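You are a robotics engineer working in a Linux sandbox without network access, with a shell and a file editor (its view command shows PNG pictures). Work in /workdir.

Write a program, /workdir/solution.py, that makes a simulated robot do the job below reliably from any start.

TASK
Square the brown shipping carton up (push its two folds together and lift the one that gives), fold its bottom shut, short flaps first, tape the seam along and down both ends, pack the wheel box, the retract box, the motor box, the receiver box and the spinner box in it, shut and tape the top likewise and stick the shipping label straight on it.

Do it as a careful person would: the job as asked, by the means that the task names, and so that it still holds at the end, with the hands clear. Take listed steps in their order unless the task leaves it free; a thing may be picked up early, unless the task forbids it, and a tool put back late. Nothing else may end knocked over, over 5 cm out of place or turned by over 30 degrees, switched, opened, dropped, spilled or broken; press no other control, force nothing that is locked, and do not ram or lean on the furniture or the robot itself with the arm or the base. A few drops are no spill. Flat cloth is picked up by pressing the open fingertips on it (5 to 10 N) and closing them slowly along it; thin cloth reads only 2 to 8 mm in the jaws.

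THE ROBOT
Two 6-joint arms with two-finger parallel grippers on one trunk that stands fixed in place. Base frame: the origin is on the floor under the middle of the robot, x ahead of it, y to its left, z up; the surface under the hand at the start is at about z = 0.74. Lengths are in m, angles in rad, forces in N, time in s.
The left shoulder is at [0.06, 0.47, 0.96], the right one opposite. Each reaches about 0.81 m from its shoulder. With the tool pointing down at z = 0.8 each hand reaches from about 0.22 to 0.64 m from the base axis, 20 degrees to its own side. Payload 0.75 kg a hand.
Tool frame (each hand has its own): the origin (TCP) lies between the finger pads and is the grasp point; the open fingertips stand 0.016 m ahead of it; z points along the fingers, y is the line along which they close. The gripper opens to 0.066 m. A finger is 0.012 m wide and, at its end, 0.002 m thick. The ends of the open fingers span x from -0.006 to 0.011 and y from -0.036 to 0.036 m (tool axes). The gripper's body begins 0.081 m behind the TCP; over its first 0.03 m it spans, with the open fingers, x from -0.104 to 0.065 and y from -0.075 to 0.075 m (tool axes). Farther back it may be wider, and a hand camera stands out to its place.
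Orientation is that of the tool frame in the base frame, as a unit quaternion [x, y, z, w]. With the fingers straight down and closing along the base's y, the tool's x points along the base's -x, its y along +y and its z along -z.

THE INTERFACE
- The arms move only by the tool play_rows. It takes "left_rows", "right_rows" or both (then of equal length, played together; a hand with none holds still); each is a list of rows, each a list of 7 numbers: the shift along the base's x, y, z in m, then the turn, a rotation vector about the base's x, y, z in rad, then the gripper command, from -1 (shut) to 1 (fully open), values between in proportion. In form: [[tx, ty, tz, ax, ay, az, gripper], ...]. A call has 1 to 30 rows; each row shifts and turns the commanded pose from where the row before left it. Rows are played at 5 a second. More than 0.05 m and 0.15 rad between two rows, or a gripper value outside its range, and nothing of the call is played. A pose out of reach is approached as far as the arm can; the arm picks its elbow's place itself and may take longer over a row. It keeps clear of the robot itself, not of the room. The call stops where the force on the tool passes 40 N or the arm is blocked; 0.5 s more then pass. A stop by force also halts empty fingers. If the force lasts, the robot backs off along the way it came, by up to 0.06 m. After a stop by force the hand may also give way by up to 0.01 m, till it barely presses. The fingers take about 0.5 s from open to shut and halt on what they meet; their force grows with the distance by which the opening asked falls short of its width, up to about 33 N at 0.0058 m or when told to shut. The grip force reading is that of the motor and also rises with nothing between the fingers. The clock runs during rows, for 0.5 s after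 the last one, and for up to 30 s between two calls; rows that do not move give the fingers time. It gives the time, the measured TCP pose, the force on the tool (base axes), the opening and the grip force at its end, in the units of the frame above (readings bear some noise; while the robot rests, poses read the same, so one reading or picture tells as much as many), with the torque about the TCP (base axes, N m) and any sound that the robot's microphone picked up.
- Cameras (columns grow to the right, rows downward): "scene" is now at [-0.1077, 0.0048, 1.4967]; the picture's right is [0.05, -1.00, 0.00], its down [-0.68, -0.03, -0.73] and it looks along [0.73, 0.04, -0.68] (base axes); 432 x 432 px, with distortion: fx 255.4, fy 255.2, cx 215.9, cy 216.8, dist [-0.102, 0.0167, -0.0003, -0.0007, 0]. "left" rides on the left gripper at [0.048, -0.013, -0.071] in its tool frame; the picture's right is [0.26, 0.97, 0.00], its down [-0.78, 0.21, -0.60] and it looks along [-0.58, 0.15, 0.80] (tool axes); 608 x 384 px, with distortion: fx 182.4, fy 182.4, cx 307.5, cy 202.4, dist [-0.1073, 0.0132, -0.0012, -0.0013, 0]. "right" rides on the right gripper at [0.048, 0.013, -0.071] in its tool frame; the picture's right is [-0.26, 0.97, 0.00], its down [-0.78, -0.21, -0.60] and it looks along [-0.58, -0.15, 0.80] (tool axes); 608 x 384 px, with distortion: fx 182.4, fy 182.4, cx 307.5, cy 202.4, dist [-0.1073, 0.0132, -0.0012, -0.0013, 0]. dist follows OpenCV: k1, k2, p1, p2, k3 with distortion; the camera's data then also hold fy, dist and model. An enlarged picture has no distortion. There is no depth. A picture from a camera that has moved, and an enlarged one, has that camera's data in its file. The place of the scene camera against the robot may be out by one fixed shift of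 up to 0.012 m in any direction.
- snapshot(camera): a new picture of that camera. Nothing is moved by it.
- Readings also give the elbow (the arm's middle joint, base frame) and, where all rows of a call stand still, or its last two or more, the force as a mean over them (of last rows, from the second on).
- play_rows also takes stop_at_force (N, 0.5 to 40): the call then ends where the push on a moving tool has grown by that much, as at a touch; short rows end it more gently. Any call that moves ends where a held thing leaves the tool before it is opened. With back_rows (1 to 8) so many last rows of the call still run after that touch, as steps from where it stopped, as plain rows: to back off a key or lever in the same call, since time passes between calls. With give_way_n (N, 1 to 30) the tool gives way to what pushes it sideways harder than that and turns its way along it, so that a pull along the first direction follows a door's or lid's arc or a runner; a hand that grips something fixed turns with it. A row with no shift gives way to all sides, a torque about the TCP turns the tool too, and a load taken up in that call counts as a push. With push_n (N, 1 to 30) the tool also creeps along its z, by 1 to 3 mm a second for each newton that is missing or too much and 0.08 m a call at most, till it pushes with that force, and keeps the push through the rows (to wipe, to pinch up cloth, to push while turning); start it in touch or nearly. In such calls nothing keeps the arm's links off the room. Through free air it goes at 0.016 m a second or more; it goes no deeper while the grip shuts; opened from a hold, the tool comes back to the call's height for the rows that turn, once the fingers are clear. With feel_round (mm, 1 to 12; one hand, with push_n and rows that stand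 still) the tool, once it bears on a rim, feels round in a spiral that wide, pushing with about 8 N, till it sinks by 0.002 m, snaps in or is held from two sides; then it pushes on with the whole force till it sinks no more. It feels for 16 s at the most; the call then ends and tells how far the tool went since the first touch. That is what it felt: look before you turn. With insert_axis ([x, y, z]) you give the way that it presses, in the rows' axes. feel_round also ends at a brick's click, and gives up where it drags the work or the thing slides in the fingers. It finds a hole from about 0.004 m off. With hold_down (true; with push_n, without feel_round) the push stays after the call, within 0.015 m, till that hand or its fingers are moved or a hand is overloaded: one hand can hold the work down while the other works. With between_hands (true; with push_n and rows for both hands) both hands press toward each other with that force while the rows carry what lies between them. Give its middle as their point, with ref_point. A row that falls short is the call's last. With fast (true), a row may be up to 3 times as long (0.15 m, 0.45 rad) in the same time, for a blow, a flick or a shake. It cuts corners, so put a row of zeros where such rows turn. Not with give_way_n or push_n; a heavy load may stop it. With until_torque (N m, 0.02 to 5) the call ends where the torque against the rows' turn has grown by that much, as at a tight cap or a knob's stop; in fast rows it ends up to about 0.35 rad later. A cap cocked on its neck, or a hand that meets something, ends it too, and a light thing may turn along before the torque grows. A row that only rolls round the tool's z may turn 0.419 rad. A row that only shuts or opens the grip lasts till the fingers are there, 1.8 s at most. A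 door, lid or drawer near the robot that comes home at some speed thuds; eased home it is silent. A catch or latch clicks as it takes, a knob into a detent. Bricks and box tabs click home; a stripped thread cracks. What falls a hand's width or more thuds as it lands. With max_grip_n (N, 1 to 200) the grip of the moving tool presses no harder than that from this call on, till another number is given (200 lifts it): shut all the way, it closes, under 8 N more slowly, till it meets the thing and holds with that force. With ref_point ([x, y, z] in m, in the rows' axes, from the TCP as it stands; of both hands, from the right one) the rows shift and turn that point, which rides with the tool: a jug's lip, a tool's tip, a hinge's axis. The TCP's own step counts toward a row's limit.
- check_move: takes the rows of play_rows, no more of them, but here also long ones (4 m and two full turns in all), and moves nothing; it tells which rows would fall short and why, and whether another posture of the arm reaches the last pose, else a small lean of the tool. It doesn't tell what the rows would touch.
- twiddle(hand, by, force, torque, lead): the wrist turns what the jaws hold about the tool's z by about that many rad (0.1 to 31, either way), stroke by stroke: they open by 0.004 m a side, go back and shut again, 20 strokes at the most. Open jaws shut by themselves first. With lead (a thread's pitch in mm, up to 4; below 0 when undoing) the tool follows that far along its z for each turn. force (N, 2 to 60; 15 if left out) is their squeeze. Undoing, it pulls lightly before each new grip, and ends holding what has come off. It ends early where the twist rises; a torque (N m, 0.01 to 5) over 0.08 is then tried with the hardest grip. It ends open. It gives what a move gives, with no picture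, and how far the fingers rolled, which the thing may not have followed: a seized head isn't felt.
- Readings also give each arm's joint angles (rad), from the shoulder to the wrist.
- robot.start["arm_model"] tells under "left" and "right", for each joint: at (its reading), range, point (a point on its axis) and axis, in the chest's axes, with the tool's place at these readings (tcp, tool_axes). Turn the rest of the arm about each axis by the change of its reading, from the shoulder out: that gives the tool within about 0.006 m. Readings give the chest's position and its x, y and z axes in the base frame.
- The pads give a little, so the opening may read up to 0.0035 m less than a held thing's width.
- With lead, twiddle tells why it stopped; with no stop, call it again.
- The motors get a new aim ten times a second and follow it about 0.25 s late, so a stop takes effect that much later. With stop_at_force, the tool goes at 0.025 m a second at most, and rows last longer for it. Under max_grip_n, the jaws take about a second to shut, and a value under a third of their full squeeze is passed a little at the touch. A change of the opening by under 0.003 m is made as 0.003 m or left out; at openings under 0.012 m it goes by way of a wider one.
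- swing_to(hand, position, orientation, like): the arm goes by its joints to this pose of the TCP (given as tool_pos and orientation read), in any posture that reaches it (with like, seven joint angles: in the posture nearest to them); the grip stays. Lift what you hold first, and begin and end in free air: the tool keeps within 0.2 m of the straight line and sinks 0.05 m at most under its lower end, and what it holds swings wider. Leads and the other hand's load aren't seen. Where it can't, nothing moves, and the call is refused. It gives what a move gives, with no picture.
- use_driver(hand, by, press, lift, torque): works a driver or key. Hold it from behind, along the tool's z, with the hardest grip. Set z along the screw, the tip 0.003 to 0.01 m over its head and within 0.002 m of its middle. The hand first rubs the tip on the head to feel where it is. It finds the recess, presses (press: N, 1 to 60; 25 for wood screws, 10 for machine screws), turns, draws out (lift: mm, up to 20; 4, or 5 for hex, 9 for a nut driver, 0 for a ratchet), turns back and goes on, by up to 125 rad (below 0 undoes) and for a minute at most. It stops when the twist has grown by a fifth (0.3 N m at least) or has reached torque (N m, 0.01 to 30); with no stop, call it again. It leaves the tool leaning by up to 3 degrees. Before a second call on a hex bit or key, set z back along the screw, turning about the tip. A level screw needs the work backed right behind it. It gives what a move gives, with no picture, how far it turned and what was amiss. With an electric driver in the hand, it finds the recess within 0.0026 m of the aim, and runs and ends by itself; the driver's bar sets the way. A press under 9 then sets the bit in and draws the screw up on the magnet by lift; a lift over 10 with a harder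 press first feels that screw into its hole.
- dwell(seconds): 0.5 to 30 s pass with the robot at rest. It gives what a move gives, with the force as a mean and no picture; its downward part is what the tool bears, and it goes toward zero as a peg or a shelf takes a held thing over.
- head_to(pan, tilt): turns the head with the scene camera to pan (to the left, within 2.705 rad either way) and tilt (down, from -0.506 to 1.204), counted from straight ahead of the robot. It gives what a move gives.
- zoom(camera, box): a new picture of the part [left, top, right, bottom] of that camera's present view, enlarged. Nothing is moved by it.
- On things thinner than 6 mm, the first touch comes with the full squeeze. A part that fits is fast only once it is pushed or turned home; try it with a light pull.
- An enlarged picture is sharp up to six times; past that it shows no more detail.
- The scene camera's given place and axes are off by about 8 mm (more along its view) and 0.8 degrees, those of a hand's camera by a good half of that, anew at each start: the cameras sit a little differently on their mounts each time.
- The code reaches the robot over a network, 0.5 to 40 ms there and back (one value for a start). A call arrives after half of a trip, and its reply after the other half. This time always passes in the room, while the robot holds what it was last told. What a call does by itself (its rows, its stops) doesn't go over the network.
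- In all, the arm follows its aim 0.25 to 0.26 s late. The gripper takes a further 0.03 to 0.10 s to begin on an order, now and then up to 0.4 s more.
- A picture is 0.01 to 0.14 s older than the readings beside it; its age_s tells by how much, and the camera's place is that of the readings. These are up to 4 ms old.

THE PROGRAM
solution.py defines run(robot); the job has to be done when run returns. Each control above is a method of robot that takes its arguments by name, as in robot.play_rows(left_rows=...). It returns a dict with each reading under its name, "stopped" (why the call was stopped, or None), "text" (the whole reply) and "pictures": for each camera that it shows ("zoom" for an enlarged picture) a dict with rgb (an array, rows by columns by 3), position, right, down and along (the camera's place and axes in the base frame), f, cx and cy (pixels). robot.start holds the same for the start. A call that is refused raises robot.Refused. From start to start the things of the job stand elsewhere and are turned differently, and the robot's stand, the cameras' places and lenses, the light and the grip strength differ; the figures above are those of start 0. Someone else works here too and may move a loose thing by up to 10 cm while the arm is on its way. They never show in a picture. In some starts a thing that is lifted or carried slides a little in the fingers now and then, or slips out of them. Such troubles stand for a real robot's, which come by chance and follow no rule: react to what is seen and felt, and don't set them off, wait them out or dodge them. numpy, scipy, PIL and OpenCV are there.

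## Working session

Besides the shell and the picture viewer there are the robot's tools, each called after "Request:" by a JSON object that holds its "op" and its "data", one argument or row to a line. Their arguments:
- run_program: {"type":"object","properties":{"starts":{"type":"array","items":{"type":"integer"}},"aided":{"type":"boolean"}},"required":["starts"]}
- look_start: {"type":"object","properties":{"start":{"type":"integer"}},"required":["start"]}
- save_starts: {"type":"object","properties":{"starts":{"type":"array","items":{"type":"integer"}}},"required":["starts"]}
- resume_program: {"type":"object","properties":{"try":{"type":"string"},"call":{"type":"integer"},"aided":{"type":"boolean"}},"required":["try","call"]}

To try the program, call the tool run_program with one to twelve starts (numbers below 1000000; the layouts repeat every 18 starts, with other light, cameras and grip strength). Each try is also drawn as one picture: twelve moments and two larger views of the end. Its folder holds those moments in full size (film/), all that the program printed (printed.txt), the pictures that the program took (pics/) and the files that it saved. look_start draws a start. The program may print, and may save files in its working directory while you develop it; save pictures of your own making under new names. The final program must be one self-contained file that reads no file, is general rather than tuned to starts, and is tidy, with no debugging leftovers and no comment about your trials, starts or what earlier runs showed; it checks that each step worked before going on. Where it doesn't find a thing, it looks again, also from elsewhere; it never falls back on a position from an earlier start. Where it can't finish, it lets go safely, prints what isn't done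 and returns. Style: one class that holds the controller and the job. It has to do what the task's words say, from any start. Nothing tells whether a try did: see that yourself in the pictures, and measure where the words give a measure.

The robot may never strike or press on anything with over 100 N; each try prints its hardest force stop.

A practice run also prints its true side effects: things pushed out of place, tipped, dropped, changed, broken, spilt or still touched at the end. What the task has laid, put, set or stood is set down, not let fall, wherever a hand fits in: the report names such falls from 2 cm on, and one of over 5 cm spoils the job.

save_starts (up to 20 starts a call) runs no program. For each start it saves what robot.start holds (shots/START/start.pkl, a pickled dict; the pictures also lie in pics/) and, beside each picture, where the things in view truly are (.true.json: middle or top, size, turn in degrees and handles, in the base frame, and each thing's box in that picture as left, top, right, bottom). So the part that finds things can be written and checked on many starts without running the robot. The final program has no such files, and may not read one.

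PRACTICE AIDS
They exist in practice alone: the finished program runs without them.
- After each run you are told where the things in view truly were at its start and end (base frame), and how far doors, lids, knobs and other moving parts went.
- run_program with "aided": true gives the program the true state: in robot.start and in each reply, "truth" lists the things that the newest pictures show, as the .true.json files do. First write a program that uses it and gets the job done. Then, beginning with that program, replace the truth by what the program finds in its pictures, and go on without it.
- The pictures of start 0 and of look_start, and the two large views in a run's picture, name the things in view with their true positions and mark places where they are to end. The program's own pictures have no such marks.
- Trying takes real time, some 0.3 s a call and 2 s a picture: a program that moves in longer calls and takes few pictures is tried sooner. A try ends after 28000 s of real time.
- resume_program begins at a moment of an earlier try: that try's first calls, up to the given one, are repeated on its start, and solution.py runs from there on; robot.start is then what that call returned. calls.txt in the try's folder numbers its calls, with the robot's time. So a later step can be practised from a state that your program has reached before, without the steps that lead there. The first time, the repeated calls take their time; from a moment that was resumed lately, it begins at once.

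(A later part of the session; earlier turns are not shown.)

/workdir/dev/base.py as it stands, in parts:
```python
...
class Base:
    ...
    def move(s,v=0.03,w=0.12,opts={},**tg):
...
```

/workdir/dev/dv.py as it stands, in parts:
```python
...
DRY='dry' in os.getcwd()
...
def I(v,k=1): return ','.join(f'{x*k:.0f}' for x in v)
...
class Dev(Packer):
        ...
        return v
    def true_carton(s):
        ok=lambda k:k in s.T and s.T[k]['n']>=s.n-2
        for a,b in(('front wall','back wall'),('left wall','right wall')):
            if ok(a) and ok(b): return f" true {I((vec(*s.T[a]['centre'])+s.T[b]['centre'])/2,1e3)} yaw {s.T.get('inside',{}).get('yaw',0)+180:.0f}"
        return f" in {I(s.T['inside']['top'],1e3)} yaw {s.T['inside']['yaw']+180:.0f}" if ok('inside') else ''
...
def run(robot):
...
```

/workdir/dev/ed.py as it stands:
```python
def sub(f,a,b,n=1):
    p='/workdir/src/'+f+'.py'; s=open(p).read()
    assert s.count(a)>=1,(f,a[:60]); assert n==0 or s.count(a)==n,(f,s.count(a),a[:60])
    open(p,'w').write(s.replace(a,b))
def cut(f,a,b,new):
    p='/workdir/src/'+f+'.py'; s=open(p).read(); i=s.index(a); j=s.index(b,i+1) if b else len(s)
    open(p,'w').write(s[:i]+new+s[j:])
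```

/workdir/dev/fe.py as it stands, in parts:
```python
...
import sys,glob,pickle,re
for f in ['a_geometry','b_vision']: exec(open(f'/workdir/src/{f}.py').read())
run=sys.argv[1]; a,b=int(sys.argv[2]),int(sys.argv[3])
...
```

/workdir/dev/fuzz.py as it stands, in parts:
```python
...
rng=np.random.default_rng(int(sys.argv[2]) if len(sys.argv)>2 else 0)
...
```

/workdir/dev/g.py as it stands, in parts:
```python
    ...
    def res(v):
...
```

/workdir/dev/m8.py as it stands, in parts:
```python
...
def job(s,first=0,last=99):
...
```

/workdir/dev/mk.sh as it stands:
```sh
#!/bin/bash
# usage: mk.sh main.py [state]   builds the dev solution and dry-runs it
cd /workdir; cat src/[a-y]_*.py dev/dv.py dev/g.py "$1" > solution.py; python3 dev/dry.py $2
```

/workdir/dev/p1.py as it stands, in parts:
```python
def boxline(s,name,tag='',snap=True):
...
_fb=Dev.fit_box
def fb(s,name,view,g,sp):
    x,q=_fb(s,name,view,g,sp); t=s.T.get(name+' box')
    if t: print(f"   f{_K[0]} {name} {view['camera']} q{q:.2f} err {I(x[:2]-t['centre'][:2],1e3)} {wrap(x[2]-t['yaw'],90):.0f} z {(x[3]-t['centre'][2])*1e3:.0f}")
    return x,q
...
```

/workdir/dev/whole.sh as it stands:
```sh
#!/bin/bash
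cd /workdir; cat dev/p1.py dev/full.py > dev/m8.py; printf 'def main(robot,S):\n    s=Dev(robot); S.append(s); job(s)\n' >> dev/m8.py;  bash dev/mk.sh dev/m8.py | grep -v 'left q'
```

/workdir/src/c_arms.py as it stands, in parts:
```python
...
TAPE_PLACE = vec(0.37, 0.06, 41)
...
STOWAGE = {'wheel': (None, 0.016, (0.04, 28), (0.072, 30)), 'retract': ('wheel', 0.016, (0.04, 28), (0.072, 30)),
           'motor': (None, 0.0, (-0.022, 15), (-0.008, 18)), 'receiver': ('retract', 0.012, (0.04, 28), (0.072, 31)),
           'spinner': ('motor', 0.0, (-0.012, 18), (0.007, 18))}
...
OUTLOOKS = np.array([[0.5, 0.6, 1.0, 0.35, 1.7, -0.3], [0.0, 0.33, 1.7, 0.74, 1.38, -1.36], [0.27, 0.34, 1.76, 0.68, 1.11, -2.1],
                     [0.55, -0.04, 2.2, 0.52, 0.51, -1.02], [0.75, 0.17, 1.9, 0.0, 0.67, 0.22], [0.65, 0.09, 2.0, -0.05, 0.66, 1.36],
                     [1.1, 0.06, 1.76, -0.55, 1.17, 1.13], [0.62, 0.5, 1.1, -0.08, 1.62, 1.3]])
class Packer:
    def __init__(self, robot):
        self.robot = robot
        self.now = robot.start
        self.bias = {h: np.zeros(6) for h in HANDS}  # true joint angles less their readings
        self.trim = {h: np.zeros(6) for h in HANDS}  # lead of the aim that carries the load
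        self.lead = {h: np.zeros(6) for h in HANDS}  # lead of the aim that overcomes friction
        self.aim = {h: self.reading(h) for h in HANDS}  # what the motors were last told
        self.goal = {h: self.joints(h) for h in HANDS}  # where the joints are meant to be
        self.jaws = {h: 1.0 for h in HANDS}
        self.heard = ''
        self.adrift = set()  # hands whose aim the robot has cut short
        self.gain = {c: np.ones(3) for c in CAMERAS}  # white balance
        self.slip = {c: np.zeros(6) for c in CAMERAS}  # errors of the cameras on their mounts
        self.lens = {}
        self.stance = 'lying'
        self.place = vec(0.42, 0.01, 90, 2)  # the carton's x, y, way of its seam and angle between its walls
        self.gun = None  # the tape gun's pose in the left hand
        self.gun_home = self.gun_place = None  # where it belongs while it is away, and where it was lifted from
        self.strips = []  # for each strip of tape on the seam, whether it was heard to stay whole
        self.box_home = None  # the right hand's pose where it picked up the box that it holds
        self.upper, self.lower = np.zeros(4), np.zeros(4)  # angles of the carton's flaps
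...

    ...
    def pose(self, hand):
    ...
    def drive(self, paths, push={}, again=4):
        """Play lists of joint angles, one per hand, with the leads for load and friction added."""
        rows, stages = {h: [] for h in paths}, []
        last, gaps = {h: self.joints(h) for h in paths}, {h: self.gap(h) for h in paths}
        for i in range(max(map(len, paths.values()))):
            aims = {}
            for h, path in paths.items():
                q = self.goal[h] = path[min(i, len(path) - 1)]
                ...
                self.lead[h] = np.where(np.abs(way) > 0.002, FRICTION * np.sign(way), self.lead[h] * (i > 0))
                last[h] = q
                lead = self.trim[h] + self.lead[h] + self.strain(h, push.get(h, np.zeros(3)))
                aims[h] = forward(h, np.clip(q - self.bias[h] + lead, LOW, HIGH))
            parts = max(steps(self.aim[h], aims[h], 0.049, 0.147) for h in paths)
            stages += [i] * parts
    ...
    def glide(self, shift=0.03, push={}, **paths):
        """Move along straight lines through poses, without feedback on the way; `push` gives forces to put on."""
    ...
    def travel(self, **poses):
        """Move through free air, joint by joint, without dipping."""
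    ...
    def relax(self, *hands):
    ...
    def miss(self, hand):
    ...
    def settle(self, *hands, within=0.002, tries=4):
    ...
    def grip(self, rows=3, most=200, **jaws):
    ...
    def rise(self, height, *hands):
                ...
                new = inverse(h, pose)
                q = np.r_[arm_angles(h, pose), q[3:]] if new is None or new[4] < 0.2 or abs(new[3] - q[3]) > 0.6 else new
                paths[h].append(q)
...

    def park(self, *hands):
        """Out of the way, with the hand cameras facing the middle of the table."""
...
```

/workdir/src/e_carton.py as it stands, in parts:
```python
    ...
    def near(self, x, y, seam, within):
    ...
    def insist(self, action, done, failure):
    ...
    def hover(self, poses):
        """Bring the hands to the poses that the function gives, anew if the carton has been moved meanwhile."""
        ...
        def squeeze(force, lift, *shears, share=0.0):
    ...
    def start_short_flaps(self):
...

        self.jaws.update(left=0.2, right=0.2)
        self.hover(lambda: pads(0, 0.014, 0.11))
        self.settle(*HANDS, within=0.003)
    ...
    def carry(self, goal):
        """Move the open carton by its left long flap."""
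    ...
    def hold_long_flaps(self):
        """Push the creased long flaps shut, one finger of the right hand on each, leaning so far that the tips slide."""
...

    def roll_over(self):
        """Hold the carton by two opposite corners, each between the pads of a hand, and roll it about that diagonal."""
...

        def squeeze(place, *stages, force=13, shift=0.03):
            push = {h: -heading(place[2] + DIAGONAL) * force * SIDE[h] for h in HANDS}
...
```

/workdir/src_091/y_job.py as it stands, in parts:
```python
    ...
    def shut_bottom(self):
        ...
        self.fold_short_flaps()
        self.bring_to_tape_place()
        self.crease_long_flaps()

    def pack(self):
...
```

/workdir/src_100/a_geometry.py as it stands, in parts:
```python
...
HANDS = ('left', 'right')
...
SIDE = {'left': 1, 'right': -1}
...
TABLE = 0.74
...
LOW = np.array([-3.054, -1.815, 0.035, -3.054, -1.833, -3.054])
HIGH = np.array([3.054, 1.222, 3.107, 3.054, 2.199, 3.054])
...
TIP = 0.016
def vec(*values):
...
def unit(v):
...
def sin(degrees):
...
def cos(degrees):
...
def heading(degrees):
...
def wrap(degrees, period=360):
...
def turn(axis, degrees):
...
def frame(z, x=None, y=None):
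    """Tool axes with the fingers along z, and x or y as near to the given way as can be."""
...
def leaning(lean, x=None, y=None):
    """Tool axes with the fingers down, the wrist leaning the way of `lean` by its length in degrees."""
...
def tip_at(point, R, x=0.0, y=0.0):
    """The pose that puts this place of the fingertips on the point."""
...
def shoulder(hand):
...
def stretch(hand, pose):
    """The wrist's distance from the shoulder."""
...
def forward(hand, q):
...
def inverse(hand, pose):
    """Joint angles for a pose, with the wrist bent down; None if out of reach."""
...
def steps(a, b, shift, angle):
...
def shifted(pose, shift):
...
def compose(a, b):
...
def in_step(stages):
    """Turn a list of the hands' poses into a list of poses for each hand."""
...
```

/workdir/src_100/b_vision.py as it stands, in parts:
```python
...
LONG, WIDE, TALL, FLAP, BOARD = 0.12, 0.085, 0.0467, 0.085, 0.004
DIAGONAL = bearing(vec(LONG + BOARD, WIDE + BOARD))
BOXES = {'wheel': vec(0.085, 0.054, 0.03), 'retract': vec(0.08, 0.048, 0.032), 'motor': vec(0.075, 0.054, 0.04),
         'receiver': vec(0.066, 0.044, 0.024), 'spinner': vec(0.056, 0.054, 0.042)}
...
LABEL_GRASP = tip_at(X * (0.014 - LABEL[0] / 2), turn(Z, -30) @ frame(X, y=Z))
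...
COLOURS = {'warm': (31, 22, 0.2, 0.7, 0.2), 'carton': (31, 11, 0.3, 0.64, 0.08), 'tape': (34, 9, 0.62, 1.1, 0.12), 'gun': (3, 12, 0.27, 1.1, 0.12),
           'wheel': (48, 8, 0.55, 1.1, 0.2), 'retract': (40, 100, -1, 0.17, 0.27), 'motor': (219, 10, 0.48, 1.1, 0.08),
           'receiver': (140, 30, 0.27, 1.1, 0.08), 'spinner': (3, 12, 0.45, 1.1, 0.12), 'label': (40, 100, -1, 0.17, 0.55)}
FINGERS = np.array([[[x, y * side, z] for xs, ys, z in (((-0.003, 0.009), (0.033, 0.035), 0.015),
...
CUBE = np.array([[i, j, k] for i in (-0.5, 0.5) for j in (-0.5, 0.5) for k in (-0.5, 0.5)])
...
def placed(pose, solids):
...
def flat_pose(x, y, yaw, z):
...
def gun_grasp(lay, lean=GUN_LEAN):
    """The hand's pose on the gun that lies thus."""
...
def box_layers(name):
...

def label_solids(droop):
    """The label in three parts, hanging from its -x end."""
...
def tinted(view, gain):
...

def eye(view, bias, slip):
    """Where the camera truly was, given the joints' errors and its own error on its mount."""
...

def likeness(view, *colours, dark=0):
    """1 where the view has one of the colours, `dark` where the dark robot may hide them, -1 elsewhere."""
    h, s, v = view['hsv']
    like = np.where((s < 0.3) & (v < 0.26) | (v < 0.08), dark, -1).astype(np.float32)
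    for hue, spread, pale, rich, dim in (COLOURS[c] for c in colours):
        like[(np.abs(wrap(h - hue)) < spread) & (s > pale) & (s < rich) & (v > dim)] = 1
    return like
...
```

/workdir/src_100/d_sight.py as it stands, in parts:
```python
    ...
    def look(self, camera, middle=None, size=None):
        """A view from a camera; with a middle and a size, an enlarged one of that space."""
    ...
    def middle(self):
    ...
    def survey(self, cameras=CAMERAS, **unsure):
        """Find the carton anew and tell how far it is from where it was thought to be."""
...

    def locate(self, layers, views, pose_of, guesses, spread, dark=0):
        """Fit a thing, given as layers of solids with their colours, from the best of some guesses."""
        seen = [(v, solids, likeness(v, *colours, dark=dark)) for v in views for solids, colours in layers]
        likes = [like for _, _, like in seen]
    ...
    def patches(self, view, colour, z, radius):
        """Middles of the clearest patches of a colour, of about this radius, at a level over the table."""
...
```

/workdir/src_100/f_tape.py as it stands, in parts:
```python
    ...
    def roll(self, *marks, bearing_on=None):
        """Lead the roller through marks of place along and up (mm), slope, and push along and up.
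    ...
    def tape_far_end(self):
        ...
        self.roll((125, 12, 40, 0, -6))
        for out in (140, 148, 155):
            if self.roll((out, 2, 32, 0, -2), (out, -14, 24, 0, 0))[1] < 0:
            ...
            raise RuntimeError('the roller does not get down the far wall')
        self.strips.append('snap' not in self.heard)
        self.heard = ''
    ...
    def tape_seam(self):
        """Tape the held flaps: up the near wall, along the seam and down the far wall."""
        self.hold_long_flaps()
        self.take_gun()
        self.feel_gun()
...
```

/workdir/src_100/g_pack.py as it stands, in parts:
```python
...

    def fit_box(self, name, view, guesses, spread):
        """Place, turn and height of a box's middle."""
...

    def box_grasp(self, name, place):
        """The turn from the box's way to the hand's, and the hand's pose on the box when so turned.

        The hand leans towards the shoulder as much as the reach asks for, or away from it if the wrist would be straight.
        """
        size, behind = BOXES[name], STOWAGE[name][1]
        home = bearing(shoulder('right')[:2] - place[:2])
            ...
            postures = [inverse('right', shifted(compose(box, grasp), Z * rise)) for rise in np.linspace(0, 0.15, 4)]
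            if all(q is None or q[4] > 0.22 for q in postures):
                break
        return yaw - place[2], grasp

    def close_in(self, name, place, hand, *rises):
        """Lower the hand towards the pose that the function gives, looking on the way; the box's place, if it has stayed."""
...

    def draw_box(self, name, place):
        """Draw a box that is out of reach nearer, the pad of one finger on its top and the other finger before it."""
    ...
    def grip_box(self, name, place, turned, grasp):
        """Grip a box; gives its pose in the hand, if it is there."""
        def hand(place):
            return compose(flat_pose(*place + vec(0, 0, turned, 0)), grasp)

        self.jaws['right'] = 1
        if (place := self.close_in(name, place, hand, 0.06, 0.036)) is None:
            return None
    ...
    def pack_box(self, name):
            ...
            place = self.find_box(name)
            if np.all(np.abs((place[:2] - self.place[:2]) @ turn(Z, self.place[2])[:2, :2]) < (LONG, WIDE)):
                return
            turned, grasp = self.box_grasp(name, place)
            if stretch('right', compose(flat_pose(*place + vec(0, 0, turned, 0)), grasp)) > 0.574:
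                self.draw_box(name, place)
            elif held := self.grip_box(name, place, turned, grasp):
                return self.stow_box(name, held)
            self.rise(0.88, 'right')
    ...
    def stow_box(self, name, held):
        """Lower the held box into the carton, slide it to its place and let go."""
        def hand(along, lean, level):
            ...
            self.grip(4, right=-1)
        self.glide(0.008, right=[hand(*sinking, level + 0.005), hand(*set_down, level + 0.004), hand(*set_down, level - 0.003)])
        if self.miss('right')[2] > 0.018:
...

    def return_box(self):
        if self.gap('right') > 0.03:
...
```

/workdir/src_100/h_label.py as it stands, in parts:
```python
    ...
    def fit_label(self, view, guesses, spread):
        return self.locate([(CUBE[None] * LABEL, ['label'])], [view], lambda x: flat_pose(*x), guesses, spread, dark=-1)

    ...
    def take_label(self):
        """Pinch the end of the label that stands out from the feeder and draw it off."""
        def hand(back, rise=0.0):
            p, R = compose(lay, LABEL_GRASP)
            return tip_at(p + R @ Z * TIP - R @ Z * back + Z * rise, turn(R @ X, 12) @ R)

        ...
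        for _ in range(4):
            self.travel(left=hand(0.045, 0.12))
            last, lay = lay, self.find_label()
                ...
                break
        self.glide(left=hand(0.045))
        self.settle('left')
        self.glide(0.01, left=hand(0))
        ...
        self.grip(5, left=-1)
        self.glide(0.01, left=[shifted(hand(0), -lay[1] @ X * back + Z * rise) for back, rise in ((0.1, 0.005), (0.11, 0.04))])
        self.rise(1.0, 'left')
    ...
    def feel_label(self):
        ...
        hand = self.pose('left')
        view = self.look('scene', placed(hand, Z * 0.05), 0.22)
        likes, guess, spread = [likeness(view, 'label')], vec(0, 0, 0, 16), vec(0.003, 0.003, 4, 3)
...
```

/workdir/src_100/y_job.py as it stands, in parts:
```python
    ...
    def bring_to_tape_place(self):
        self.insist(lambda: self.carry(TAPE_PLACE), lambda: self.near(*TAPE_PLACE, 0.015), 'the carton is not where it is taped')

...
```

```bash
cd /workdir && cat > /tmp/e1.py <<'E'
exec(open('dev/ed.py').read())
# colours, label brightness
sub('b_vision',"'spinner': (3, 12, 0.45, 1.1, 0.12), 'label': (40, 100, -1, 0.17, 0.55)}","'spinner': (355, 23, 0.3, 1.1, 0.1), 'label': (40, 100, -1, 0.17, 0.45)}")
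sub('b_vision','''def eye(view''','''def whitened(view):
    """The view with its white parts at a set brightness."""
    h, s, v = view['hsv']
    return tinted(view, 0.8 / max(0.3, np.percentile(v * (s < 0.17), 98)))


def eye(view''')
sub('b_vision','''def likeness(view, *colours, dark=0):
    """1 where the view has one of the colours, `dark` where the dark robot may hide them, -1 elsewhere."""''','''def likeness(view, *colours, dark=0, hiding=()):
    """1 where the view has one of the colours, 0 or `dark` where other things or the dark robot may hide them, else -1."""''')
sub('b_vision','''    for hue, spread, pale, rich, dim in (COLOURS[c] for c in colours):
        like[(np.abs(wrap(h - hue)) < spread) & (s > pale) & (s < rich) & (v > dim)] = 1''','''    for colour in (*hiding, *colours):
        hue, spread, pale, rich, dim = COLOURS[colour]
        like[(np.abs(wrap(h - hue)) < spread) & (s > pale) & (s < rich) & (v > dim)] = colour in colours''')
sub('b_vision','''def label_solids''','''def clearance(points, things):
    """How far points on the table keep from things, given by their place and size."""
    return min((np.abs((points[..., :2] - place[:2]) @ turn(Z, place[2])[:2, :2]) - size[:2] / 2).max(-1).min()
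               for place, size in things)


def finger_room(place, things):
    """The room that the things leave for the open fingers beside a box."""
    return clearance(placed(flat_pose(*place), CUBE * vec(0.03, 0.08, 0)), things)


def label_solids''')
sub('d_sight','guesses, spread, dark=0):','guesses, spread, **unseen):')
sub('d_sight','likeness(v, *colours, dark=dark)','likeness(v, *colours, **unseen)')
sub('h_label',"['label'])], [view], lambda","['label'])], [whitened(view)], lambda")
sub('h_label',"view = self.look('scene', placed(hand, Z * 0.05), 0.22)","view = whitened(self.look('scene', placed(hand, Z * 0.05), 0.22))")
# label approach
sub('h_label','''        """Pinch the end of the label that stands out from the feeder and draw it off."""
        def hand(back, rise=0.0):
            p, R = compose(lay, LABEL_GRASP)
            return tip_at(p + R @ Z * TIP - R @ Z * back + Z * rise, turn(R @ X, 12) @ R)''','''        """Pinch the end of the label that stands out from the feeder and draw it off, the wrist clear of the trunk."""
        def hand(back, rise=0.0):
            p, R = compose(lay, LABEL_GRASP)
            return tip_at(p + R @ Z * TIP - R @ Z * back + Z * rise, turn(R @ X, np.interp(p[0], [0.42, 0.48], [23, 12])) @ R)''')
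sub('h_label','''        self.glide(left=hand(0.045))
''','''        self.glide(left=hand(0.035))
''')
sub('h_label','self.travel(left=hand(0.045, 0.12))','self.travel(left=hand(0.035, 0.12))')
sub('h_label','''        self.glide(0.01, left=[shifted(hand(0), -lay[1] @ X * back + Z * rise) for back, rise in ((0.1, 0.005), (0.11, 0.04))])''',
'''        away = -lay[1] @ X * np.clip(lay[0][0] - 0.38, 0.03, 0.1)
        self.glide(0.01, left=[shifted(hand(0), away * share + Z * rise) for share, rise in ((1, 0.005), (1.1, 0.04), (1.1, 0.09))])''')
# slow near stretch
sub('c_arms','''                last[h] = q
''','''                last[h] = q
                parts = max(parts, int(abs(way[2]) / (0.02 + 0.3 * max(q[2] - 0.5, 0) ** 2)))
''')
sub('c_arms','''            aims = {}
''','''            aims, parts = {}, 1
''')
sub('c_arms','''            parts = max(steps(self.aim[h], aims[h], 0.049, 0.147) for h in paths)''','''            parts = max(parts, *(steps(self.aim[h], aims[h], 0.049, 0.147) for h in paths))''')
sub('c_arms','''        """Play lists of joint angles, one per hand, with the leads for load and friction added."""''','''        """Play lists of joint angles, one per hand, with the leads for load and friction added.

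        A nearly straight elbow is moved slowly, since its friction reads as a great force there.
        """''')
# gun back
sub('f_tape','''            self.gun = None
            self.glide(0.01, left=gun_grasp(self.gun_place))
            self.settle('left', within=0.003, tries=2)
''','''            self.settle('left', within=0.004, tries=1)
            self.gun = None
            self.glide(0.006, {'left': -Z * 2}, left=gun_grasp(self.gun_place))
''')
cut('f_tape','''        for out in (140, 148, 155):''','''        self.strips.append''','''        for out, down in ((140, -20), (148, -25), (155, -30)):
            if self.roll((out, 2, 32, 0, -2), (out, down, 24, 0, 0))[1] < -5:
                self.roll((136, down, 20, -3, 0))
                if self.roll((136, down - 2, 20, -3, 0), (136, -32, 18, -3, 0), bearing_on=0)[1] < -18:
                    break
        else:
            raise RuntimeError('the roller does not get down the far wall')
''')
sub('f_tape','''        self.hold_long_flaps()
''','''        self.bring_to_tape_place()
        self.hold_long_flaps()
''')
sub('y_job','''        self.insist(lambda: self.carry(TAPE_PLACE), lambda: self.near(*TAPE_PLACE, 0.015), 'the carton is not where it is taped')''',
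'''        move, within = (self.carry, 0.015) if self.upper[2] < 30 else (self.slide_by_corners, 0.02)
        self.insist(lambda: move(TAPE_PLACE), lambda: self.near(*TAPE_PLACE, within), 'the carton is not where it is taped')''')
# corners
cut('e_carton','''    def roll_over(self):''','''        def squeeze(place, *stages''','''    def corner_tips(self, place, z, roll, lean, gap=0.0):
        """Poses with two opposite corners of the carton each between the pads of a hand, rolled about that diagonal."""
        axes = turn(Z, place[2] + DIAGONAL) @ turn(X, roll) @ turn(Z, 45 - DIAGONAL)
        out, across, up = axes.T
        corner = axes @ turn(Z, -45) @ vec(LONG + BOARD, WIDE + BOARD, 0) + out * (gap - 0.017)
        return {h: tip_at(vec(*place[:2], z) + corner * side,
                          frame(-out * side * cos(lean) - up * sin(lean), y=across * side), 0.003) for h, side in SIDE.items()}

    def slide_by_corners(self, goal):
        def tips(gap=0.0, rise=0.0):
            return self.corner_tips(self.place, self.top() - 0.03 + rise, 0, 52, gap)

        self.jaws.update(left=0.2, right=0.2)
        self.hover(lambda: tips(0.035, 0.11))
        self.glide(**tips(0.022))
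        self.settle(*HANDS, within=0.004, tries=1)
        for place in (self.place[:3], goal):
            self.place[:3] = place
            self.glide(0.008, {h: -heading(place[2] + DIAGONAL) * 4 * SIDE[h] for h in HANDS}, **in_step([tips(), tips()]))
        self.glide(0.02, **in_step([tips(0.025), tips(0.035, 0.13)]))
        self.park(*HANDS)
        self.survey(flaps=5)

    def roll_over(self):
        """Hold the carton by two opposite corners and roll it about that diagonal."""
''')
sub('e_carton','''        self.jaws.update(left=0.2, right=0.2)
        self.hover(lambda: {h: shifted(pose, Z * 0.11)''','''        tips = self.corner_tips
        self.jaws.update(left=0.2, right=0.2)
        self.hover(lambda: {h: shifted(pose, Z * 0.11)''')
# boxes
cut('g_pack','''    def fit_box''','''    def box_grasp''','''    def fit_box(self, name, view, guesses, spread, hiding=()):
        """Place, turn and height of a box's middle."""
        return self.locate(box_layers(name), [view], lambda x: flat_pose(*x), guesses, spread, hiding=hiding)

    def spot_box(self, name, camera):
        """The place of a box on the table; None if the camera does not show it."""
        level = TABLE + BOXES[name][2] / 2
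        spots = self.patches(self.look(camera), name, level, 0.03)
        for x, y in [spot for spot in spots if np.linalg.norm(spot - shoulder('right')[:2]) < 0.8][:5]:
            view, guesses = self.look(camera, vec(x, y, level), 0.2), [vec(x, y, yaw, level) for yaw in range(0, 180, 30)]
            for hiding in ((), set(BOXES) - {'retract'}):
                place, quality = self.fit_box(name, view, guesses, vec(0.015, 0.015, 12, 0.0001), hiding)
                if quality > 0.65:
                    return place
        return None

    def find_box(self, name):
        """Look for a box on the table, from more and more sides."""
        for camera, outlook in (('scene', None), ('right', None), ('right', 4), ('right', 0), ('scene', 0)):
            if outlook is not None:
                self.travel(right=shifted(forward('right', OUTLOOKS[outlook]), Z * 0.05))
            if (place := self.spot_box(name, camera)) is not None:
                return place
        raise RuntimeError(f'the {name} box is not found')

    def neighbours(self, name):
        """Places and sizes of the carton and of the boxes that are packed after this one."""
        later = list(BOXES)[list(BOXES).index(name) + 1:]
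        boxes = [(place, BOXES[other]) for other in later if (place := self.spot_box(other, 'scene')) is not None]
        return [(self.place, vec(0.3, 0.3))] + boxes

''')
sub('g_pack','''or away from it if the wrist would be straight.
''','''or away from it if the wrist would be straight
        or the camera would meet the trunk.
''')
sub('g_pack','''            if all(q is None or q[4] > 0.22 for q in postures):
                break
        return yaw - place[2], grasp
''','''            if all(q is None or q[4] > 0.22 for q in postures) and placed(compose(box, grasp), vec(0.065, 0, -0.06))[0] > 0.22:
                break
        return yaw - place[2], grasp

    def box_reach(self, name, place):
        """How much farther the arm could stretch for a box."""
        turned, grasp = self.box_grasp(name, place)
        return 0.574 - stretch('right', compose(flat_pose(*place + vec(0, 0, turned, 0)), grasp))
''')
cut('g_pack','''    def draw_box''','''        def hand(place):''','''    def better_place(self, name, place, things):
        """A short shift that brings a box within reach and gives the fingers room, without pushing other things."""
        def merit(shift):
            goal = place + np.r_[shift, 0]
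            swept = placed(flat_pose(*place), outline) + shift * vec(0.3, 0.65, 1)[:, None, None]
            return (min(self.box_reach(name, goal), 0.012) + min(finger_room(goal, things), 0.018) + 3 * min(clearance(swept, things), 0.01)
                    + 3 * min(goal[0] - 0.27, goal[1] + 0.48, 0) - 0.05 * np.linalg.norm(shift))

        outline = np.array([vec(x, y, 0) for x in np.linspace(-0.5, 0.5, 5) for y in np.linspace(-0.5, 0.5, 3)]) * BOXES[name]
        return max((heading(way) * length for way in range(0, 360, 15) for length in (0.03, 0.05, 0.07)), key=merit)

    def draw_box(self, name, place, shift):
        """Draw a box along by the fingertips on its top; a far one by the pad of one finger, the other finger before it."""
        def tip(place, rise=0.0, drawn=0.0):
            top, tilt = vec(*place[:2], TABLE + BOXES[name][2] + rise) + shift * drawn, lean - 150 * drawn * shift @ way
            if not opening:
                return tip_at(top, leaning(way * lean, x=way), 0.009)
            edge = 0.5 / np.abs(way @ turn(Z, place[2]) / BOXES[name]).max()
            return tip_at(top + way * (edge - opening * cos(lean) / 2), leaning(way * tilt, y=-way), 0.003, opening / 2)

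        home = (shoulder('right') - place[[0, 1, 3]]) * vec(1, 1, 0)
        way, lean = unit(home), np.interp(np.linalg.norm(home), [0.625, 0.69, 0.775], [12, 29, 54])
        opening = min((BOXES[name][2] - 0.001) / sin(lean), 0.055) if lean > 30 else 0
        self.jaws['right'] = opening / 0.033 - 1
        if (place := self.close_in(name, place, tip, 0.05)) is not None:
            self.glide(0.015, right=tip(place, 0.008))
            self.settle('right', within=0.003, tries=1)
            self.glide(0.01, {'right': -Z * 3}, right=tip(place))
            if self.miss('right')[2] < 0.009:
                self.glide(0.008, {'right': unit(shift) * 2 - Z * 3}, right=tip(place, 0, 1))

    def grip_box(self, name, place):
        """Grip a box; gives its pose in the hand, if it is there."""
''')
sub('g_pack','''        self.jaws['right'] = 1
        if (place := self.close_in(name, place, hand, 0.06''','''        turned, grasp = self.box_grasp(name, place)
        self.jaws['right'] = 1
        if (place := self.close_in(name, place, hand, 0.06''')
cut('g_pack','''            if np.all(np.abs((place[:2] - self.place''','''                return self.stow_box''','''            if clearance(place, [(self.place, 2 * vec(LONG, WIDE))]) < 0:
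                return
            things = self.neighbours(name)
            if self.box_reach(name, place) < 0 or finger_room(place, things) < 0.006:
                self.draw_box(name, place, self.better_place(name, place, things))
            elif held := self.grip_box(name, place):
''')
sub('g_pack','''        """Lower the held box into the carton, slide it to its place and let go."""''','''        """Lower the held box into the carton, slide it to its place and let go; one that falls short is slid on."""''')
cut('g_pack','''        self.glide(0.008, right=[hand(*sinking, level + 0.005), hand(*set_down''','''    def return_box''','''        self.glide(0.008, right=hand(*sinking, level + 0.005))
        for along, last in ((set_down[0], False), (None, True)):
            pass

''')
E
python /tmp/e1.py && grep -n "for along, last" -B24 -A4 src/g_pack.py | head -5
```

```text
154-            return c + d * along + Z * (level - corners[:, 2].min()) - R @ held[0], R
155-
156-        under, _, sinking, set_down = STOWAGE[name]
157-        level = TABLE + 2 * BOARD + 0.001
158-        while under:
```

```bash
cd /workdir && cat > /tmp/e2.py <<'E'
exec(open('dev/ed.py').read())
cut('g_pack','''        under, _, sinking, set_down = STOWAGE[name]''','''        level = TABLE + 2 * BOARD''','''        def set_down(along):
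            self.glide(0.008, right=[hand(along, lean, level + 0.004), hand(along, lean, level - 0.003)])
            if self.miss('right')[2] > 0.018:
                raise RuntimeError(f'the {name} box does not go into the carton')
            self.grip(right=1)
            self.relax('right')
            self.box_home = None
            self.glide(right=[hand(along, lean, level + 0.03), hand(*sinking, max(level + 0.04, rim - 0.075)), hand(0.0, 28, rim + 0.035)])

        under, _, sinking, (berth, lean) = STOWAGE[name]
''')
cut('g_pack','''        for along, last in''','''    def return_box''','''        set_down(berth)
        c, d, W = self.axes()
        guess = np.r_[(c + d * berth)[:2], self.place[2], level + BOXES[name][2] / 2]
        seen, quality = self.fit_box(name, self.look('right'), [guess], vec(0.012, 0.008, 6, 0.002))
        if quality > 0.6 and (along := (seen - c[[0, 1, 2, 2]])[:2] @ d[:2]) < min(berth, 0.01) - 0.01:
            self.glide(right=[hand(*sinking, max(level + 0.04, rim - 0.075)), hand(berth, lean, level + 0.035)])
            self.settle('right')
            self.glide(0.01, right=hand(berth, lean, level))
            self.grip(4, right=-1)
            set_down(2 * berth - along)
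        self.park('right')
        if quality < 0.5 and self.spot_box(name, 'scene') is not None:
            raise RuntimeError(f'the {name} box is not in the carton')

''')
sub('g_pack',"(along := (seen - c[[0, 1, 2, 2]])[:2] @ d[:2])","(along := (seen[:2] - c[:2]) @ d[:2])")
E
python /tmp/e2.py && python - <<'E'
s=open('/workdir/dev/p1.py').read()
s=s.replace("def fb(s,name,view,g,sp):\n    x,q=_fb(s,name,view,g,sp)","def fb(s,name,view,g,sp,*a):\n    x,q=_fb(s,name,view,g,sp,*a)")
s=s.replace("    if t: print(f\"   f{_K[0]} {name}","    if t and (s.verbose or q<0.75 or np.linalg.norm(x[:2]-t['centre'][:2])>0.006): print(f\"   f{_K[0]} {name}")
s+='''
_fe=Dev.feel_box
def fe(s,name,held):
    new=_fe(s,name,held); t=s.T.get(name+' box')
    if t and not DRY:
        e0,e1=[s.axes()[1]@(compose(s.pose('right'),h)[0]-t['centre'])*1e3 for h in(held,new)]
        print(f"   f{_K[0]} feel {name} q{LASTQ[0]:.2f} err along {e0:.0f} -> {e1:.0f} age {s.n-t['n']}")
    return new
Dev.feel_box=fe
_dr=Dev.draw_box
def dr(s,name,place,shift):
    print('   draw',name,I(place*vec(1e3,1e3,1,1e3)),'by',I(shift,1e3)); _dr(s,name,place,shift); boxline(s,name,'drawn')
Dev.draw_box=dr
if DRY: Dev.spot_box=lambda s,n,c:np.r_[L[n],TABLE+BOXES[n][2]/2]
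'''
open('/workdir/dev/p1.py','w').write(s)
E
bash dev/whole.sh; cat dev/fuzz.py | cut -c1-260
```

```text
DRY Traceback (most recent call last):
  File "/workdir/solution.py", line 1842, in run
    try: main(robot,S)
         ~~~~^^^^^^^^^
  File "/workdir/solution.py", line 1931, in main
    s=Dev(robot); S.append(s); job(s)
                               ~~~^^^
  File "/workdir/solution.py", line 1911, in job
    if DRY: step[0](*step[1:])
            ~~~~~~~^^^^^^^^^^^
  File "/workdir/solution.py", line 1535, in pack_box
    raise RuntimeError(f'the {name} box cannot be taken')
RuntimeError: the wheel box cannot be taken

dry ok 339
import glob,sys,collections,traceback
exec(''.join(open(f).read() for f in sorted(glob.glob('/workdir/src/[a-y]_*.py'))))
rng=np.random.default_rng(int(sys.argv[2]) if len(sys.argv)>2 else 0)
class F(Packer):
    def __init__(s):
        s.goal={h:inverse(h,(vec(0.33,0.38*SIDE[h],1.06),frame(-Z,x=Y*SIDE[h]))) for h in HANDS}; g=s.goal
        s.joints=lambda h:g[h]; s.reading=lambda h:forward(h,g[h])
        Packer.__init__(s,type('R',(),{'start':{}})); s.joints=lambda h:s.goal[h]; s.notes=set(); s.width=0.022
    def call(s,*a,**k): return {'text':'','stopped':None}
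    def gap(s,h): return s.width if s.jaws[h]<-0.9 else 0.06
    def drive(s,paths,push={},again=0):
        st=[f for f in traceback.extract_stack() if f.name not in('drive','glide','travel','creep','roll','<module>','hover','squeeze','rise','park','<lambda>','insist','trial','settle')][-1]; w=f'{st.name}:{st.lineno}'
        for h,p in paths.items():
            for q in p:
                if np.abs(q-s.goal[h]).max()>0.6: s.notes.add(f'jump {h} {w}')
                if q[4]<0.12: s.notes.add(f'straight {h} {w}')
                s.goal[h]=q
                if stretch(h,forward(h,q))>0.597: s.notes.add(f'stretch {h} {w}')
        s.heard+='rip'
    def survey(s,*a,**k): return 0
    def tell_apart(s,*a): s.stance,s.place,s.upper,s.lower=s.expected[-1]
    def look(s,*a): return None
    def learn_load(s,h): pass
    def fit_box(s,name,view,g,sp): return g[0],1
    def find_box(s,name): return s.box.copy()
    def feel_box(s,name,held): return compose((vec(rng.normal(0,0.003),0,rng.normal(0,0.002)),turn(Y,rng.normal(0,2))),held)
    def draw_box(s,name,place):
        Packer.draw_box(s,name,place); s.box[:2]+=unit(shoulder('right')[:2]-place[:2])*0.045; s.notes.add('(draw)')
    def find_gun(s): return s.lay
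    def fit_gun(s,*a): return s.lay
    def slide_gun(s,lay,goal): Packer.slide_gun(s,lay,goal); s.lay=goal
    def locate(s,*a,**k): return rng.normal(0,1,6)*vec(0.005,0,0.003,0,0.06,0),1
    def roller_place(s):
        return Packer.roller_place(s)+vec(6 if Packer.roller_place(s)[0]<0 else -8,0)
    def find_label(s): return s.label
    def feel_label(s): return LABEL_GRASP
    def fit_label(s,v,g,sp): return g[0],1
    def tape_shows(s,*a): return np.ones(1,bool)
def trial(kind):
    s=F(); s.stance='upright'; s.place=np.r_[TAPE_PLACE+rng.normal(0,1,3)*vec(0.008,0.008,2.5),89]; info=''
    s.lay=flat_pose(rng.uniform(0.49,0.68),rng.uniform(0.255,0.31),rng.uniform(-8,8),0.769); s.label=flat_pose(rng.uniform(0.42,0.6),rng.uniform(0.465,0.52),rng.uniform(-8,8),0.815)
    try:
        if kind=='box':
            name=rng.choice(list(BOXES)); s.width=BOXES[name][1]
            while True:
                p=vec(rng.uniform(0.24,0.72),rng.uniform(-0.47,-0.07))
                if np.any(np.abs((p-s.place[:2])@turn(Z,s.place[2])[:2,:2])>(0.19,0.18)) and np.linalg.norm(p-shoulder('right')[:2])<0.775: break
            s.box=np.r_[p,rng.uniform(0,360),TABLE+BOXES[name][2]/2]; info=f'{name} {s.box.round(2)} r {np.linalg.norm(p-shoulder("right")[:2]):.2f}'; s.pack_box(name)
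        if kind in('bottom','top'):
            if kind=='bottom': s.stance='on stilts'
            s.upper[:]=48,90,48,90; s.tape_seam(); s.strips=[True]; s.taped(); info=str(s.lay[0].round(2))
        if kind=='fold': s.flare_long_flaps(); s.fold_top()
        if kind=='label': s.stick_label()
        if kind=='roll': s.stance='on stilts'; s.roll_over(); s.place[:3]+=rng.normal(0,1,3)*vec(0.012,0.012,6); s.carry(TAPE_PLACE)
        if kind=='start':
            s.stance='on stilts'; s.place=np.r_[STAND_PLACE+rng.normal(0,1,3)*vec(0.012,0.012,4),32]; s.twist_square(); s.place[:3]+=rng.normal(0,1,3)*vec(0.01,0.01,4)
            s.start_short_flaps(); s.fold_short_flaps(); s.carry(TAPE_PLACE); s.crease_long_flaps()
    except RuntimeError as e:
        st=[f for f in traceback.extract_tb(e.__traceback__) if f.name not in('drive','glide','travel','creep','roll','hover','squeeze','rise','park','<lambda>','insist','trial','solve','route','<listcomp>')][-1]
        s.notes.add(f'ERR {st.name}:{st.lineno} {str(e)[:27]}')
    return s.notes,info+f' {(s.place*vec(1e3,1e3,1,1)).round()}'
for kind in sys.argv[1].split(','):
    C=collections.defaultdict(list); N=250 if kind=='box' else 25
    for _ in range(N):
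        notes,info=trial(kind)
        for n in notes: C[n].append(info)
    print('==',kind,N)
    for n,l in sorted(C.items()): print(' ',n,len(l),l[0])
```

```bash
cd /workdir && python - <<'E'
s=open('/workdir/dev/p1.py').read()
s=s.replace("_dr(s,name,place,shift); boxline(s,name,'drawn')","_dr(s,name,place,shift); boxline(s,name,'drawn')\n    if DRY: L[name]=np.array(L[name])+np.r_[shift[:2],0]")
open('/workdir/dev/p1.py','w').write(s)
s=open('/workdir/dev/fuzz.py').read()
s=s.replace("""    def draw_box(s,name,place):
        Packer.draw_box(s,name,place); s.box[:2]+=unit(shoulder('right')[:2]-place[:2])*0.045; s.notes.add('(draw)')""","""    def draw_box(s,name,place,shift):
        Packer.draw_box(s,name,place,shift); s.box[:2]+=shift[:2]; s.draws+=1; s.notes.add(f'(draw {s.draws})')
        if clearance(placed(flat_pose(*s.box),CUBE*BOXES[name]),s.neighbours(name))<0: s.notes.add('bump')
    def spot_box(s,n,c): return s.others[n]""")
s=s.replace("info=f'{name} {s.box.round(2)}","""s.draws=0; s.others={}
            for n in BOXES:
                while True:
                    o=np.r_[rng.uniform(0.24,0.7),rng.uniform(-0.47,-0.1),rng.uniform(0,360),0.76]
                    if min(np.linalg.norm((o-b)[:2]) for b in [s.box,*s.others.values()])>0.097 and clearance(o,[(s.place,vec(0.38,0.36))])>0: break
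                s.others[n]=o
            info=f'{name} {s.box.round(2)}""")
s=s.replace("if kind=='label'","if kind=='corner': s.upper[:]=48,90,48,90; s.place[:3]+=rng.normal(0,1,3)*vec(0.025,0.025,8); s.slide_by_corners(TAPE_PLACE)\n        if kind=='label'")
s=s.replace("N=250 if","N=120 if")
open('/workdir/dev/fuzz.py','w').write(s)
E
bash dev/whole.sh; time python dev/fuzz.py box,corner,label,top
```

```text
dry ok 559
== box 120
  (draw 1) 21 receiver [ 7.1000e-01 -2.7000e-01  2.7124e+02  7.5000e-01] r 0.68 [376.  55.  41.  89.]
  (draw 2) 6 receiver [ 7.1000e-01 -2.7000e-01  2.7124e+02  7.5000e-01] r 0.68 [376.  55.  41.  89.]
  (draw 3) 3 receiver [ 6.6000e-01 -8.0000e-02  1.2197e+02  7.5000e-01] r 0.72 [364.  48.  36.  89.]
  ERR grip_box:1513 the right hand cannot reach 1 receiver [ 0.26 -0.35 35.07  0.75] r 0.23 [360.  50.  40.  89.]
  jump right stow_box:1569 1 receiver [ 0.28 -0.24 71.    0.75] r 0.32 [395.  59.  36.  89.]
  stretch right close_in:1461 8 receiver [ 7.1000e-01 -2.7000e-01  2.7124e+02  7.5000e-01] r 0.68 [376.  55.  41.  89.]
  stretch right close_in:1463 8 receiver [ 7.1000e-01 -2.7000e-01  2.7124e+02  7.5000e-01] r 0.68 [376.  55.  41.  89.]
== corner 25
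== label 25
== top 25
  jump left release_gun:1225 1 [0.64 0.3  0.77] [370.  60.  41.  89.]
  jump left return_gun:1252 19 [0.59 0.3  0.77] [370.  66.  41.  89.]
  jump left take_gun:1239 21 [0.59 0.3  0.77] [370.  66.  41.  89.]
real	0m14.522s
user	0m14.578s
sys	0m0.064s
```

```bash
cd /workdir && cat > /tmp/t1.py <<'E'
import glob
exec(''.join(open(f).read() for f in sorted(glob.glob('/workdir/src/[a-y]_*.py'))))
np.set_printoptions(precision=2,suppress=True,linewidth=200)
s=Packer.__new__(Packer)
for x,y in ((0.23,-0.46),(0.23,-0.35),(0.26,-0.35),(0.25,-0.25),(0.28,-0.24),(0.30,-0.4),(0.33,-0.3)):
    o=''
    for yaw in range(0,180,15):
        pl=vec(x,y,yaw,0.752); t,g=s.box_grasp('receiver',pl); H=compose(flat_pose(*pl+vec(0,0,t,0)),g)
        qs=[inverse('right',shifted(H,Z*r)) for r in (0,0.06,0.11,0.2)]
        o+=f" {wrap(yaw+t):4.0f}"+(':X   ' if any(q is None for q in qs) else f":{min(q[4] for q in qs):.1f},{qs[0][3]:.0f},{qs[0][5]:.0f}")
    print(x,y,o)
pl=vec(0.26,-0.35,35,0.752); t,g=s.box_grasp('receiver',pl); H=compose(flat_pose(*pl+vec(0,0,t,0)),g)
LOW-=1;HIGH+=1
for r in (0,0.06,0.11): print(inverse('right',shifted(H,Z*r)))
E
python /tmp/t1.py
```

```text
0.23 -0.46   -11:X      17:X      30:0.8,-0,3   45:0.8,-0,3   60:0.8,-0,3   75:0.7,-1,3  -90:0.6,1,-3  -75:0.7,1,-3  -60:0.7,0,-3  -45:0.8,0,-3  -30:0.8,0,-3  -15:X   
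0.23 -0.35     0:0.9,0,-3   15:0.9,0,-3   21:X      49:X      60:0.9,-0,3   75:0.9,-0,3  -90:0.5,1,-3  -75:0.5,1,-3  -60:0.6,1,-3  -45:0.7,1,-3  -30:0.8,0,-3  -15:0.8,0,-3
0.26 -0.35     0:1.0,0,-3   15:1.0,0,-3   17:X      45:X      60:1.0,-0,3 -105:0.4,2,-3  -90:0.5,1,-3  -75:0.6,1,-3  -60:0.7,1,-3  -45:0.8,1,-3  -30:0.8,0,-3  -15:0.9,0,-3
0.25 -0.25     0:1.0,0,-3   15:1.1,0,-3   30:1.1,0,-3   35:1.1,0,-3   63:1.1,-0,3 -105:0.3,2,-3  -90:0.4,2,-3  -75:0.5,1,-2  -60:0.6,1,-2  -45:0.7,1,-2  -30:0.8,1,-3  -15:0.9,0,-3
0.28 -0.24     0:1.1,0,-3   15:1.1,0,-3   30:1.2,0,-3   32:1.2,0,-3   60:1.2,-0,3 -105:0.3,2,-2  -90:0.4,1,-2  -75:0.5,1,-2  -60:0.7,1,-2  -45:0.8,1,-2  -30:0.9,1,-2  -15:1.0,0,-3
0.3 -0.4     0:1.0,0,-3    2:X      30:X    -135:0.4,2,-3 -120:0.4,2,-3 -105:0.5,1,-3  -90:0.6,1,-3  -75:0.7,1,-3  120:0.6,-1,3  135:0.5,-1,3  -30:0.9,0,-3  -15:1.0,0,-3
0.33 -0.3  -180:0.3,-2,2   15:1.2,0,-3   18:1.2,0,-3   46:1.2,-0,3 -120:0.3,2,-2 -105:0.4,1,-2  -90:0.5,1,-2  -75:0.7,1,-2  -60:0.8,1,-2  135:0.7,-1,2  150:0.6,-1,2  165:0.4,-1,2
[ 0.61  0.46  2.17 -0.09  0.98  3.04]
[ 0.61  0.28  2.16 -0.08  1.17  3.02]
[ 0.61  0.16  2.12 -0.08  1.33  3.01]
```

```bash
cd /workdir && cat src/[a-y]_*.py | sed -n '1569p' ; cat > /tmp/e3.py <<'E'
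exec(open('dev/ed.py').read())
cut('g_pack','''    def box_reach''','''    def close_in''','''    def box_reach(self, name, place):
        """How much farther the arm could stretch for a box; below zero also where the wrist cannot turn far enough."""
        turned, grasp = self.box_grasp(name, place)
        hand = compose(flat_pose(*place + vec(0, 0, turned, 0)), grasp)
        spare, q = 0.574 - stretch('right', hand), inverse('right', shifted(hand, Z * 0.05))
        return spare if spare < 0 or q is not None and abs(q[5]) < 2.92 else -0.03

''')
sub('g_pack',"way, lean = unit(home), np.interp(np.linalg.norm(home), [0.625, 0.69, 0.775], [12, 29, 54])","way, lean = unit(home) if place[0] > 0.35 else -Y, np.interp(np.linalg.norm(home), [0.615, 0.685, 0.775], [12, 29, 54])")
E
python /tmp/e3.py; sed -i 's/p=vec(rng.uniform(0.24,0.72)/p=vec(rng.uniform(0.22,0.72)/; s/N=120 if/N=300 if/' dev/fuzz.py; sed -i '1a np=__import__("numpy"); np.set_printoptions(suppress=True)' dev/fuzz.py; python dev/fuzz.py box 1
```

```text
        self.rise(rim + 0.08, 'right')
== box 300
  (draw 1) 78 wheel [  0.6   -0.25 118.7    0.76] r 0.58 [373.  67.  42.  89.]
  (draw 2) 13 receiver [  0.67  -0.13 101.52   0.75] r 0.70 [368.  55.  41.  89.]
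  (draw 3) 1 receiver [ 0.28 -0.38 16.71  0.75] r 0.24 [365.  69.  41.  89.]
  (draw 4) 1 receiver [ 0.28 -0.38 16.71  0.75] r 0.24 [365.  69.  41.  89.]
  (draw 5) 1 receiver [ 0.28 -0.38 16.71  0.75] r 0.24 [365.  69.  41.  89.]
  (draw 6) 1 receiver [ 0.28 -0.38 16.71  0.75] r 0.24 [365.  69.  41.  89.]
  (draw 7) 1 receiver [ 0.28 -0.38 16.71  0.75] r 0.24 [365.  69.  41.  89.]
  (draw 8) 1 receiver [ 0.28 -0.38 16.71  0.75] r 0.24 [365.  69.  41.  89.]
  ERR pack_box:1537 the receiver box cannot be  1 receiver [ 0.28 -0.38 16.71  0.75] r 0.24 [365.  69.  41.  89.]
  jump right close_in:1465 3 wheel [  0.32  -0.35 217.09   0.76] r 0.28 [370.  72.  39.  89.]
  jump right stow_box:1571 1 receiver [ 0.25 -0.38 52.02  0.75] r 0.21 [364.  64.  43.  89.]
  stretch right close_in:1463 22 wheel [ 0.69 -0.2  22.5   0.76] r 0.69 [364.  48.  41.  89.]
  stretch right close_in:1465 1 motor [ 0.69 -0.19  3.69  0.76] r 0.69 [374.  65.  42.  89.]
  stretch right set_down:1564 1 retract [  0.33  -0.31 120.64   0.76] r 0.32 [387.  76.  40.  89.]
```

```bash
cd /workdir && python - <<'E'
exec(open('dev/ed.py').read())
sub('c_arms',"abs(new[3] - q[3]) > 0.6","np.abs(new - q).max() > 0.6")
E
cat > dev/res.sh <<'E'
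#!/bin/bash
# usage: res.sh "RUN/state:first:last[:extra code]" ...   one entry per start; prints the resume call numbers
cd /workdir; python3 - "$@" <<'P'
import sys,re
T={}
for a in sys.argv[1:]:
    st,f,l,*x=a.split(':',3); run,name=st.split('/')
    n=int([l_.split()[2] for l_ in open(f'/workdir/runs/{run}/printed.txt') if l_.startswith('SAVED '+name+' ')][0])
    T[int(run.split('start')[1].split('_')[0])]=(st,n,int(f),int(l),x[0] if x else ''); print(run,n)
open('/workdir/dev/m8.py','w').write(open('/workdir/dev/p1.py').read()+open('/workdir/dev/full.py').read()+f'''
def main(robot,S):
    T={T!r}
    st,n,f,l,x=list(T.values())[0] if DRY else T[int(os.getcwd().split('start')[-1].split('_')[0])]
    s=Dev(robot,st,n); S.append(s); exec(x,globals(),{{'s':s}}); job(s,f,l)
''')
P
bash dev/mk.sh dev/m8.py ${1%%:*} | grep -v 'left q'
E
grep SAVED runs/100_start52/printed.txt | tail -3; bash dev/res.sh 100_start49/14flare:10:15 100_start48/14stow:11:15 100_start54/18stow:14:16 100_start53/23tape:17:18 100_start52/23tape:17:18 100_start55/20fold:16:17 100_start56/20fold:16:18
```

```text
SAVED 22hold 636 t 743
SAVED 23tape 739 t 881
SAVED 24stick 802 t 956
100_start49 317
100_start48 483
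100_start54 459
100_start53 794
100_start52 739
100_start55 593
100_start56 590
dry ok 445
```

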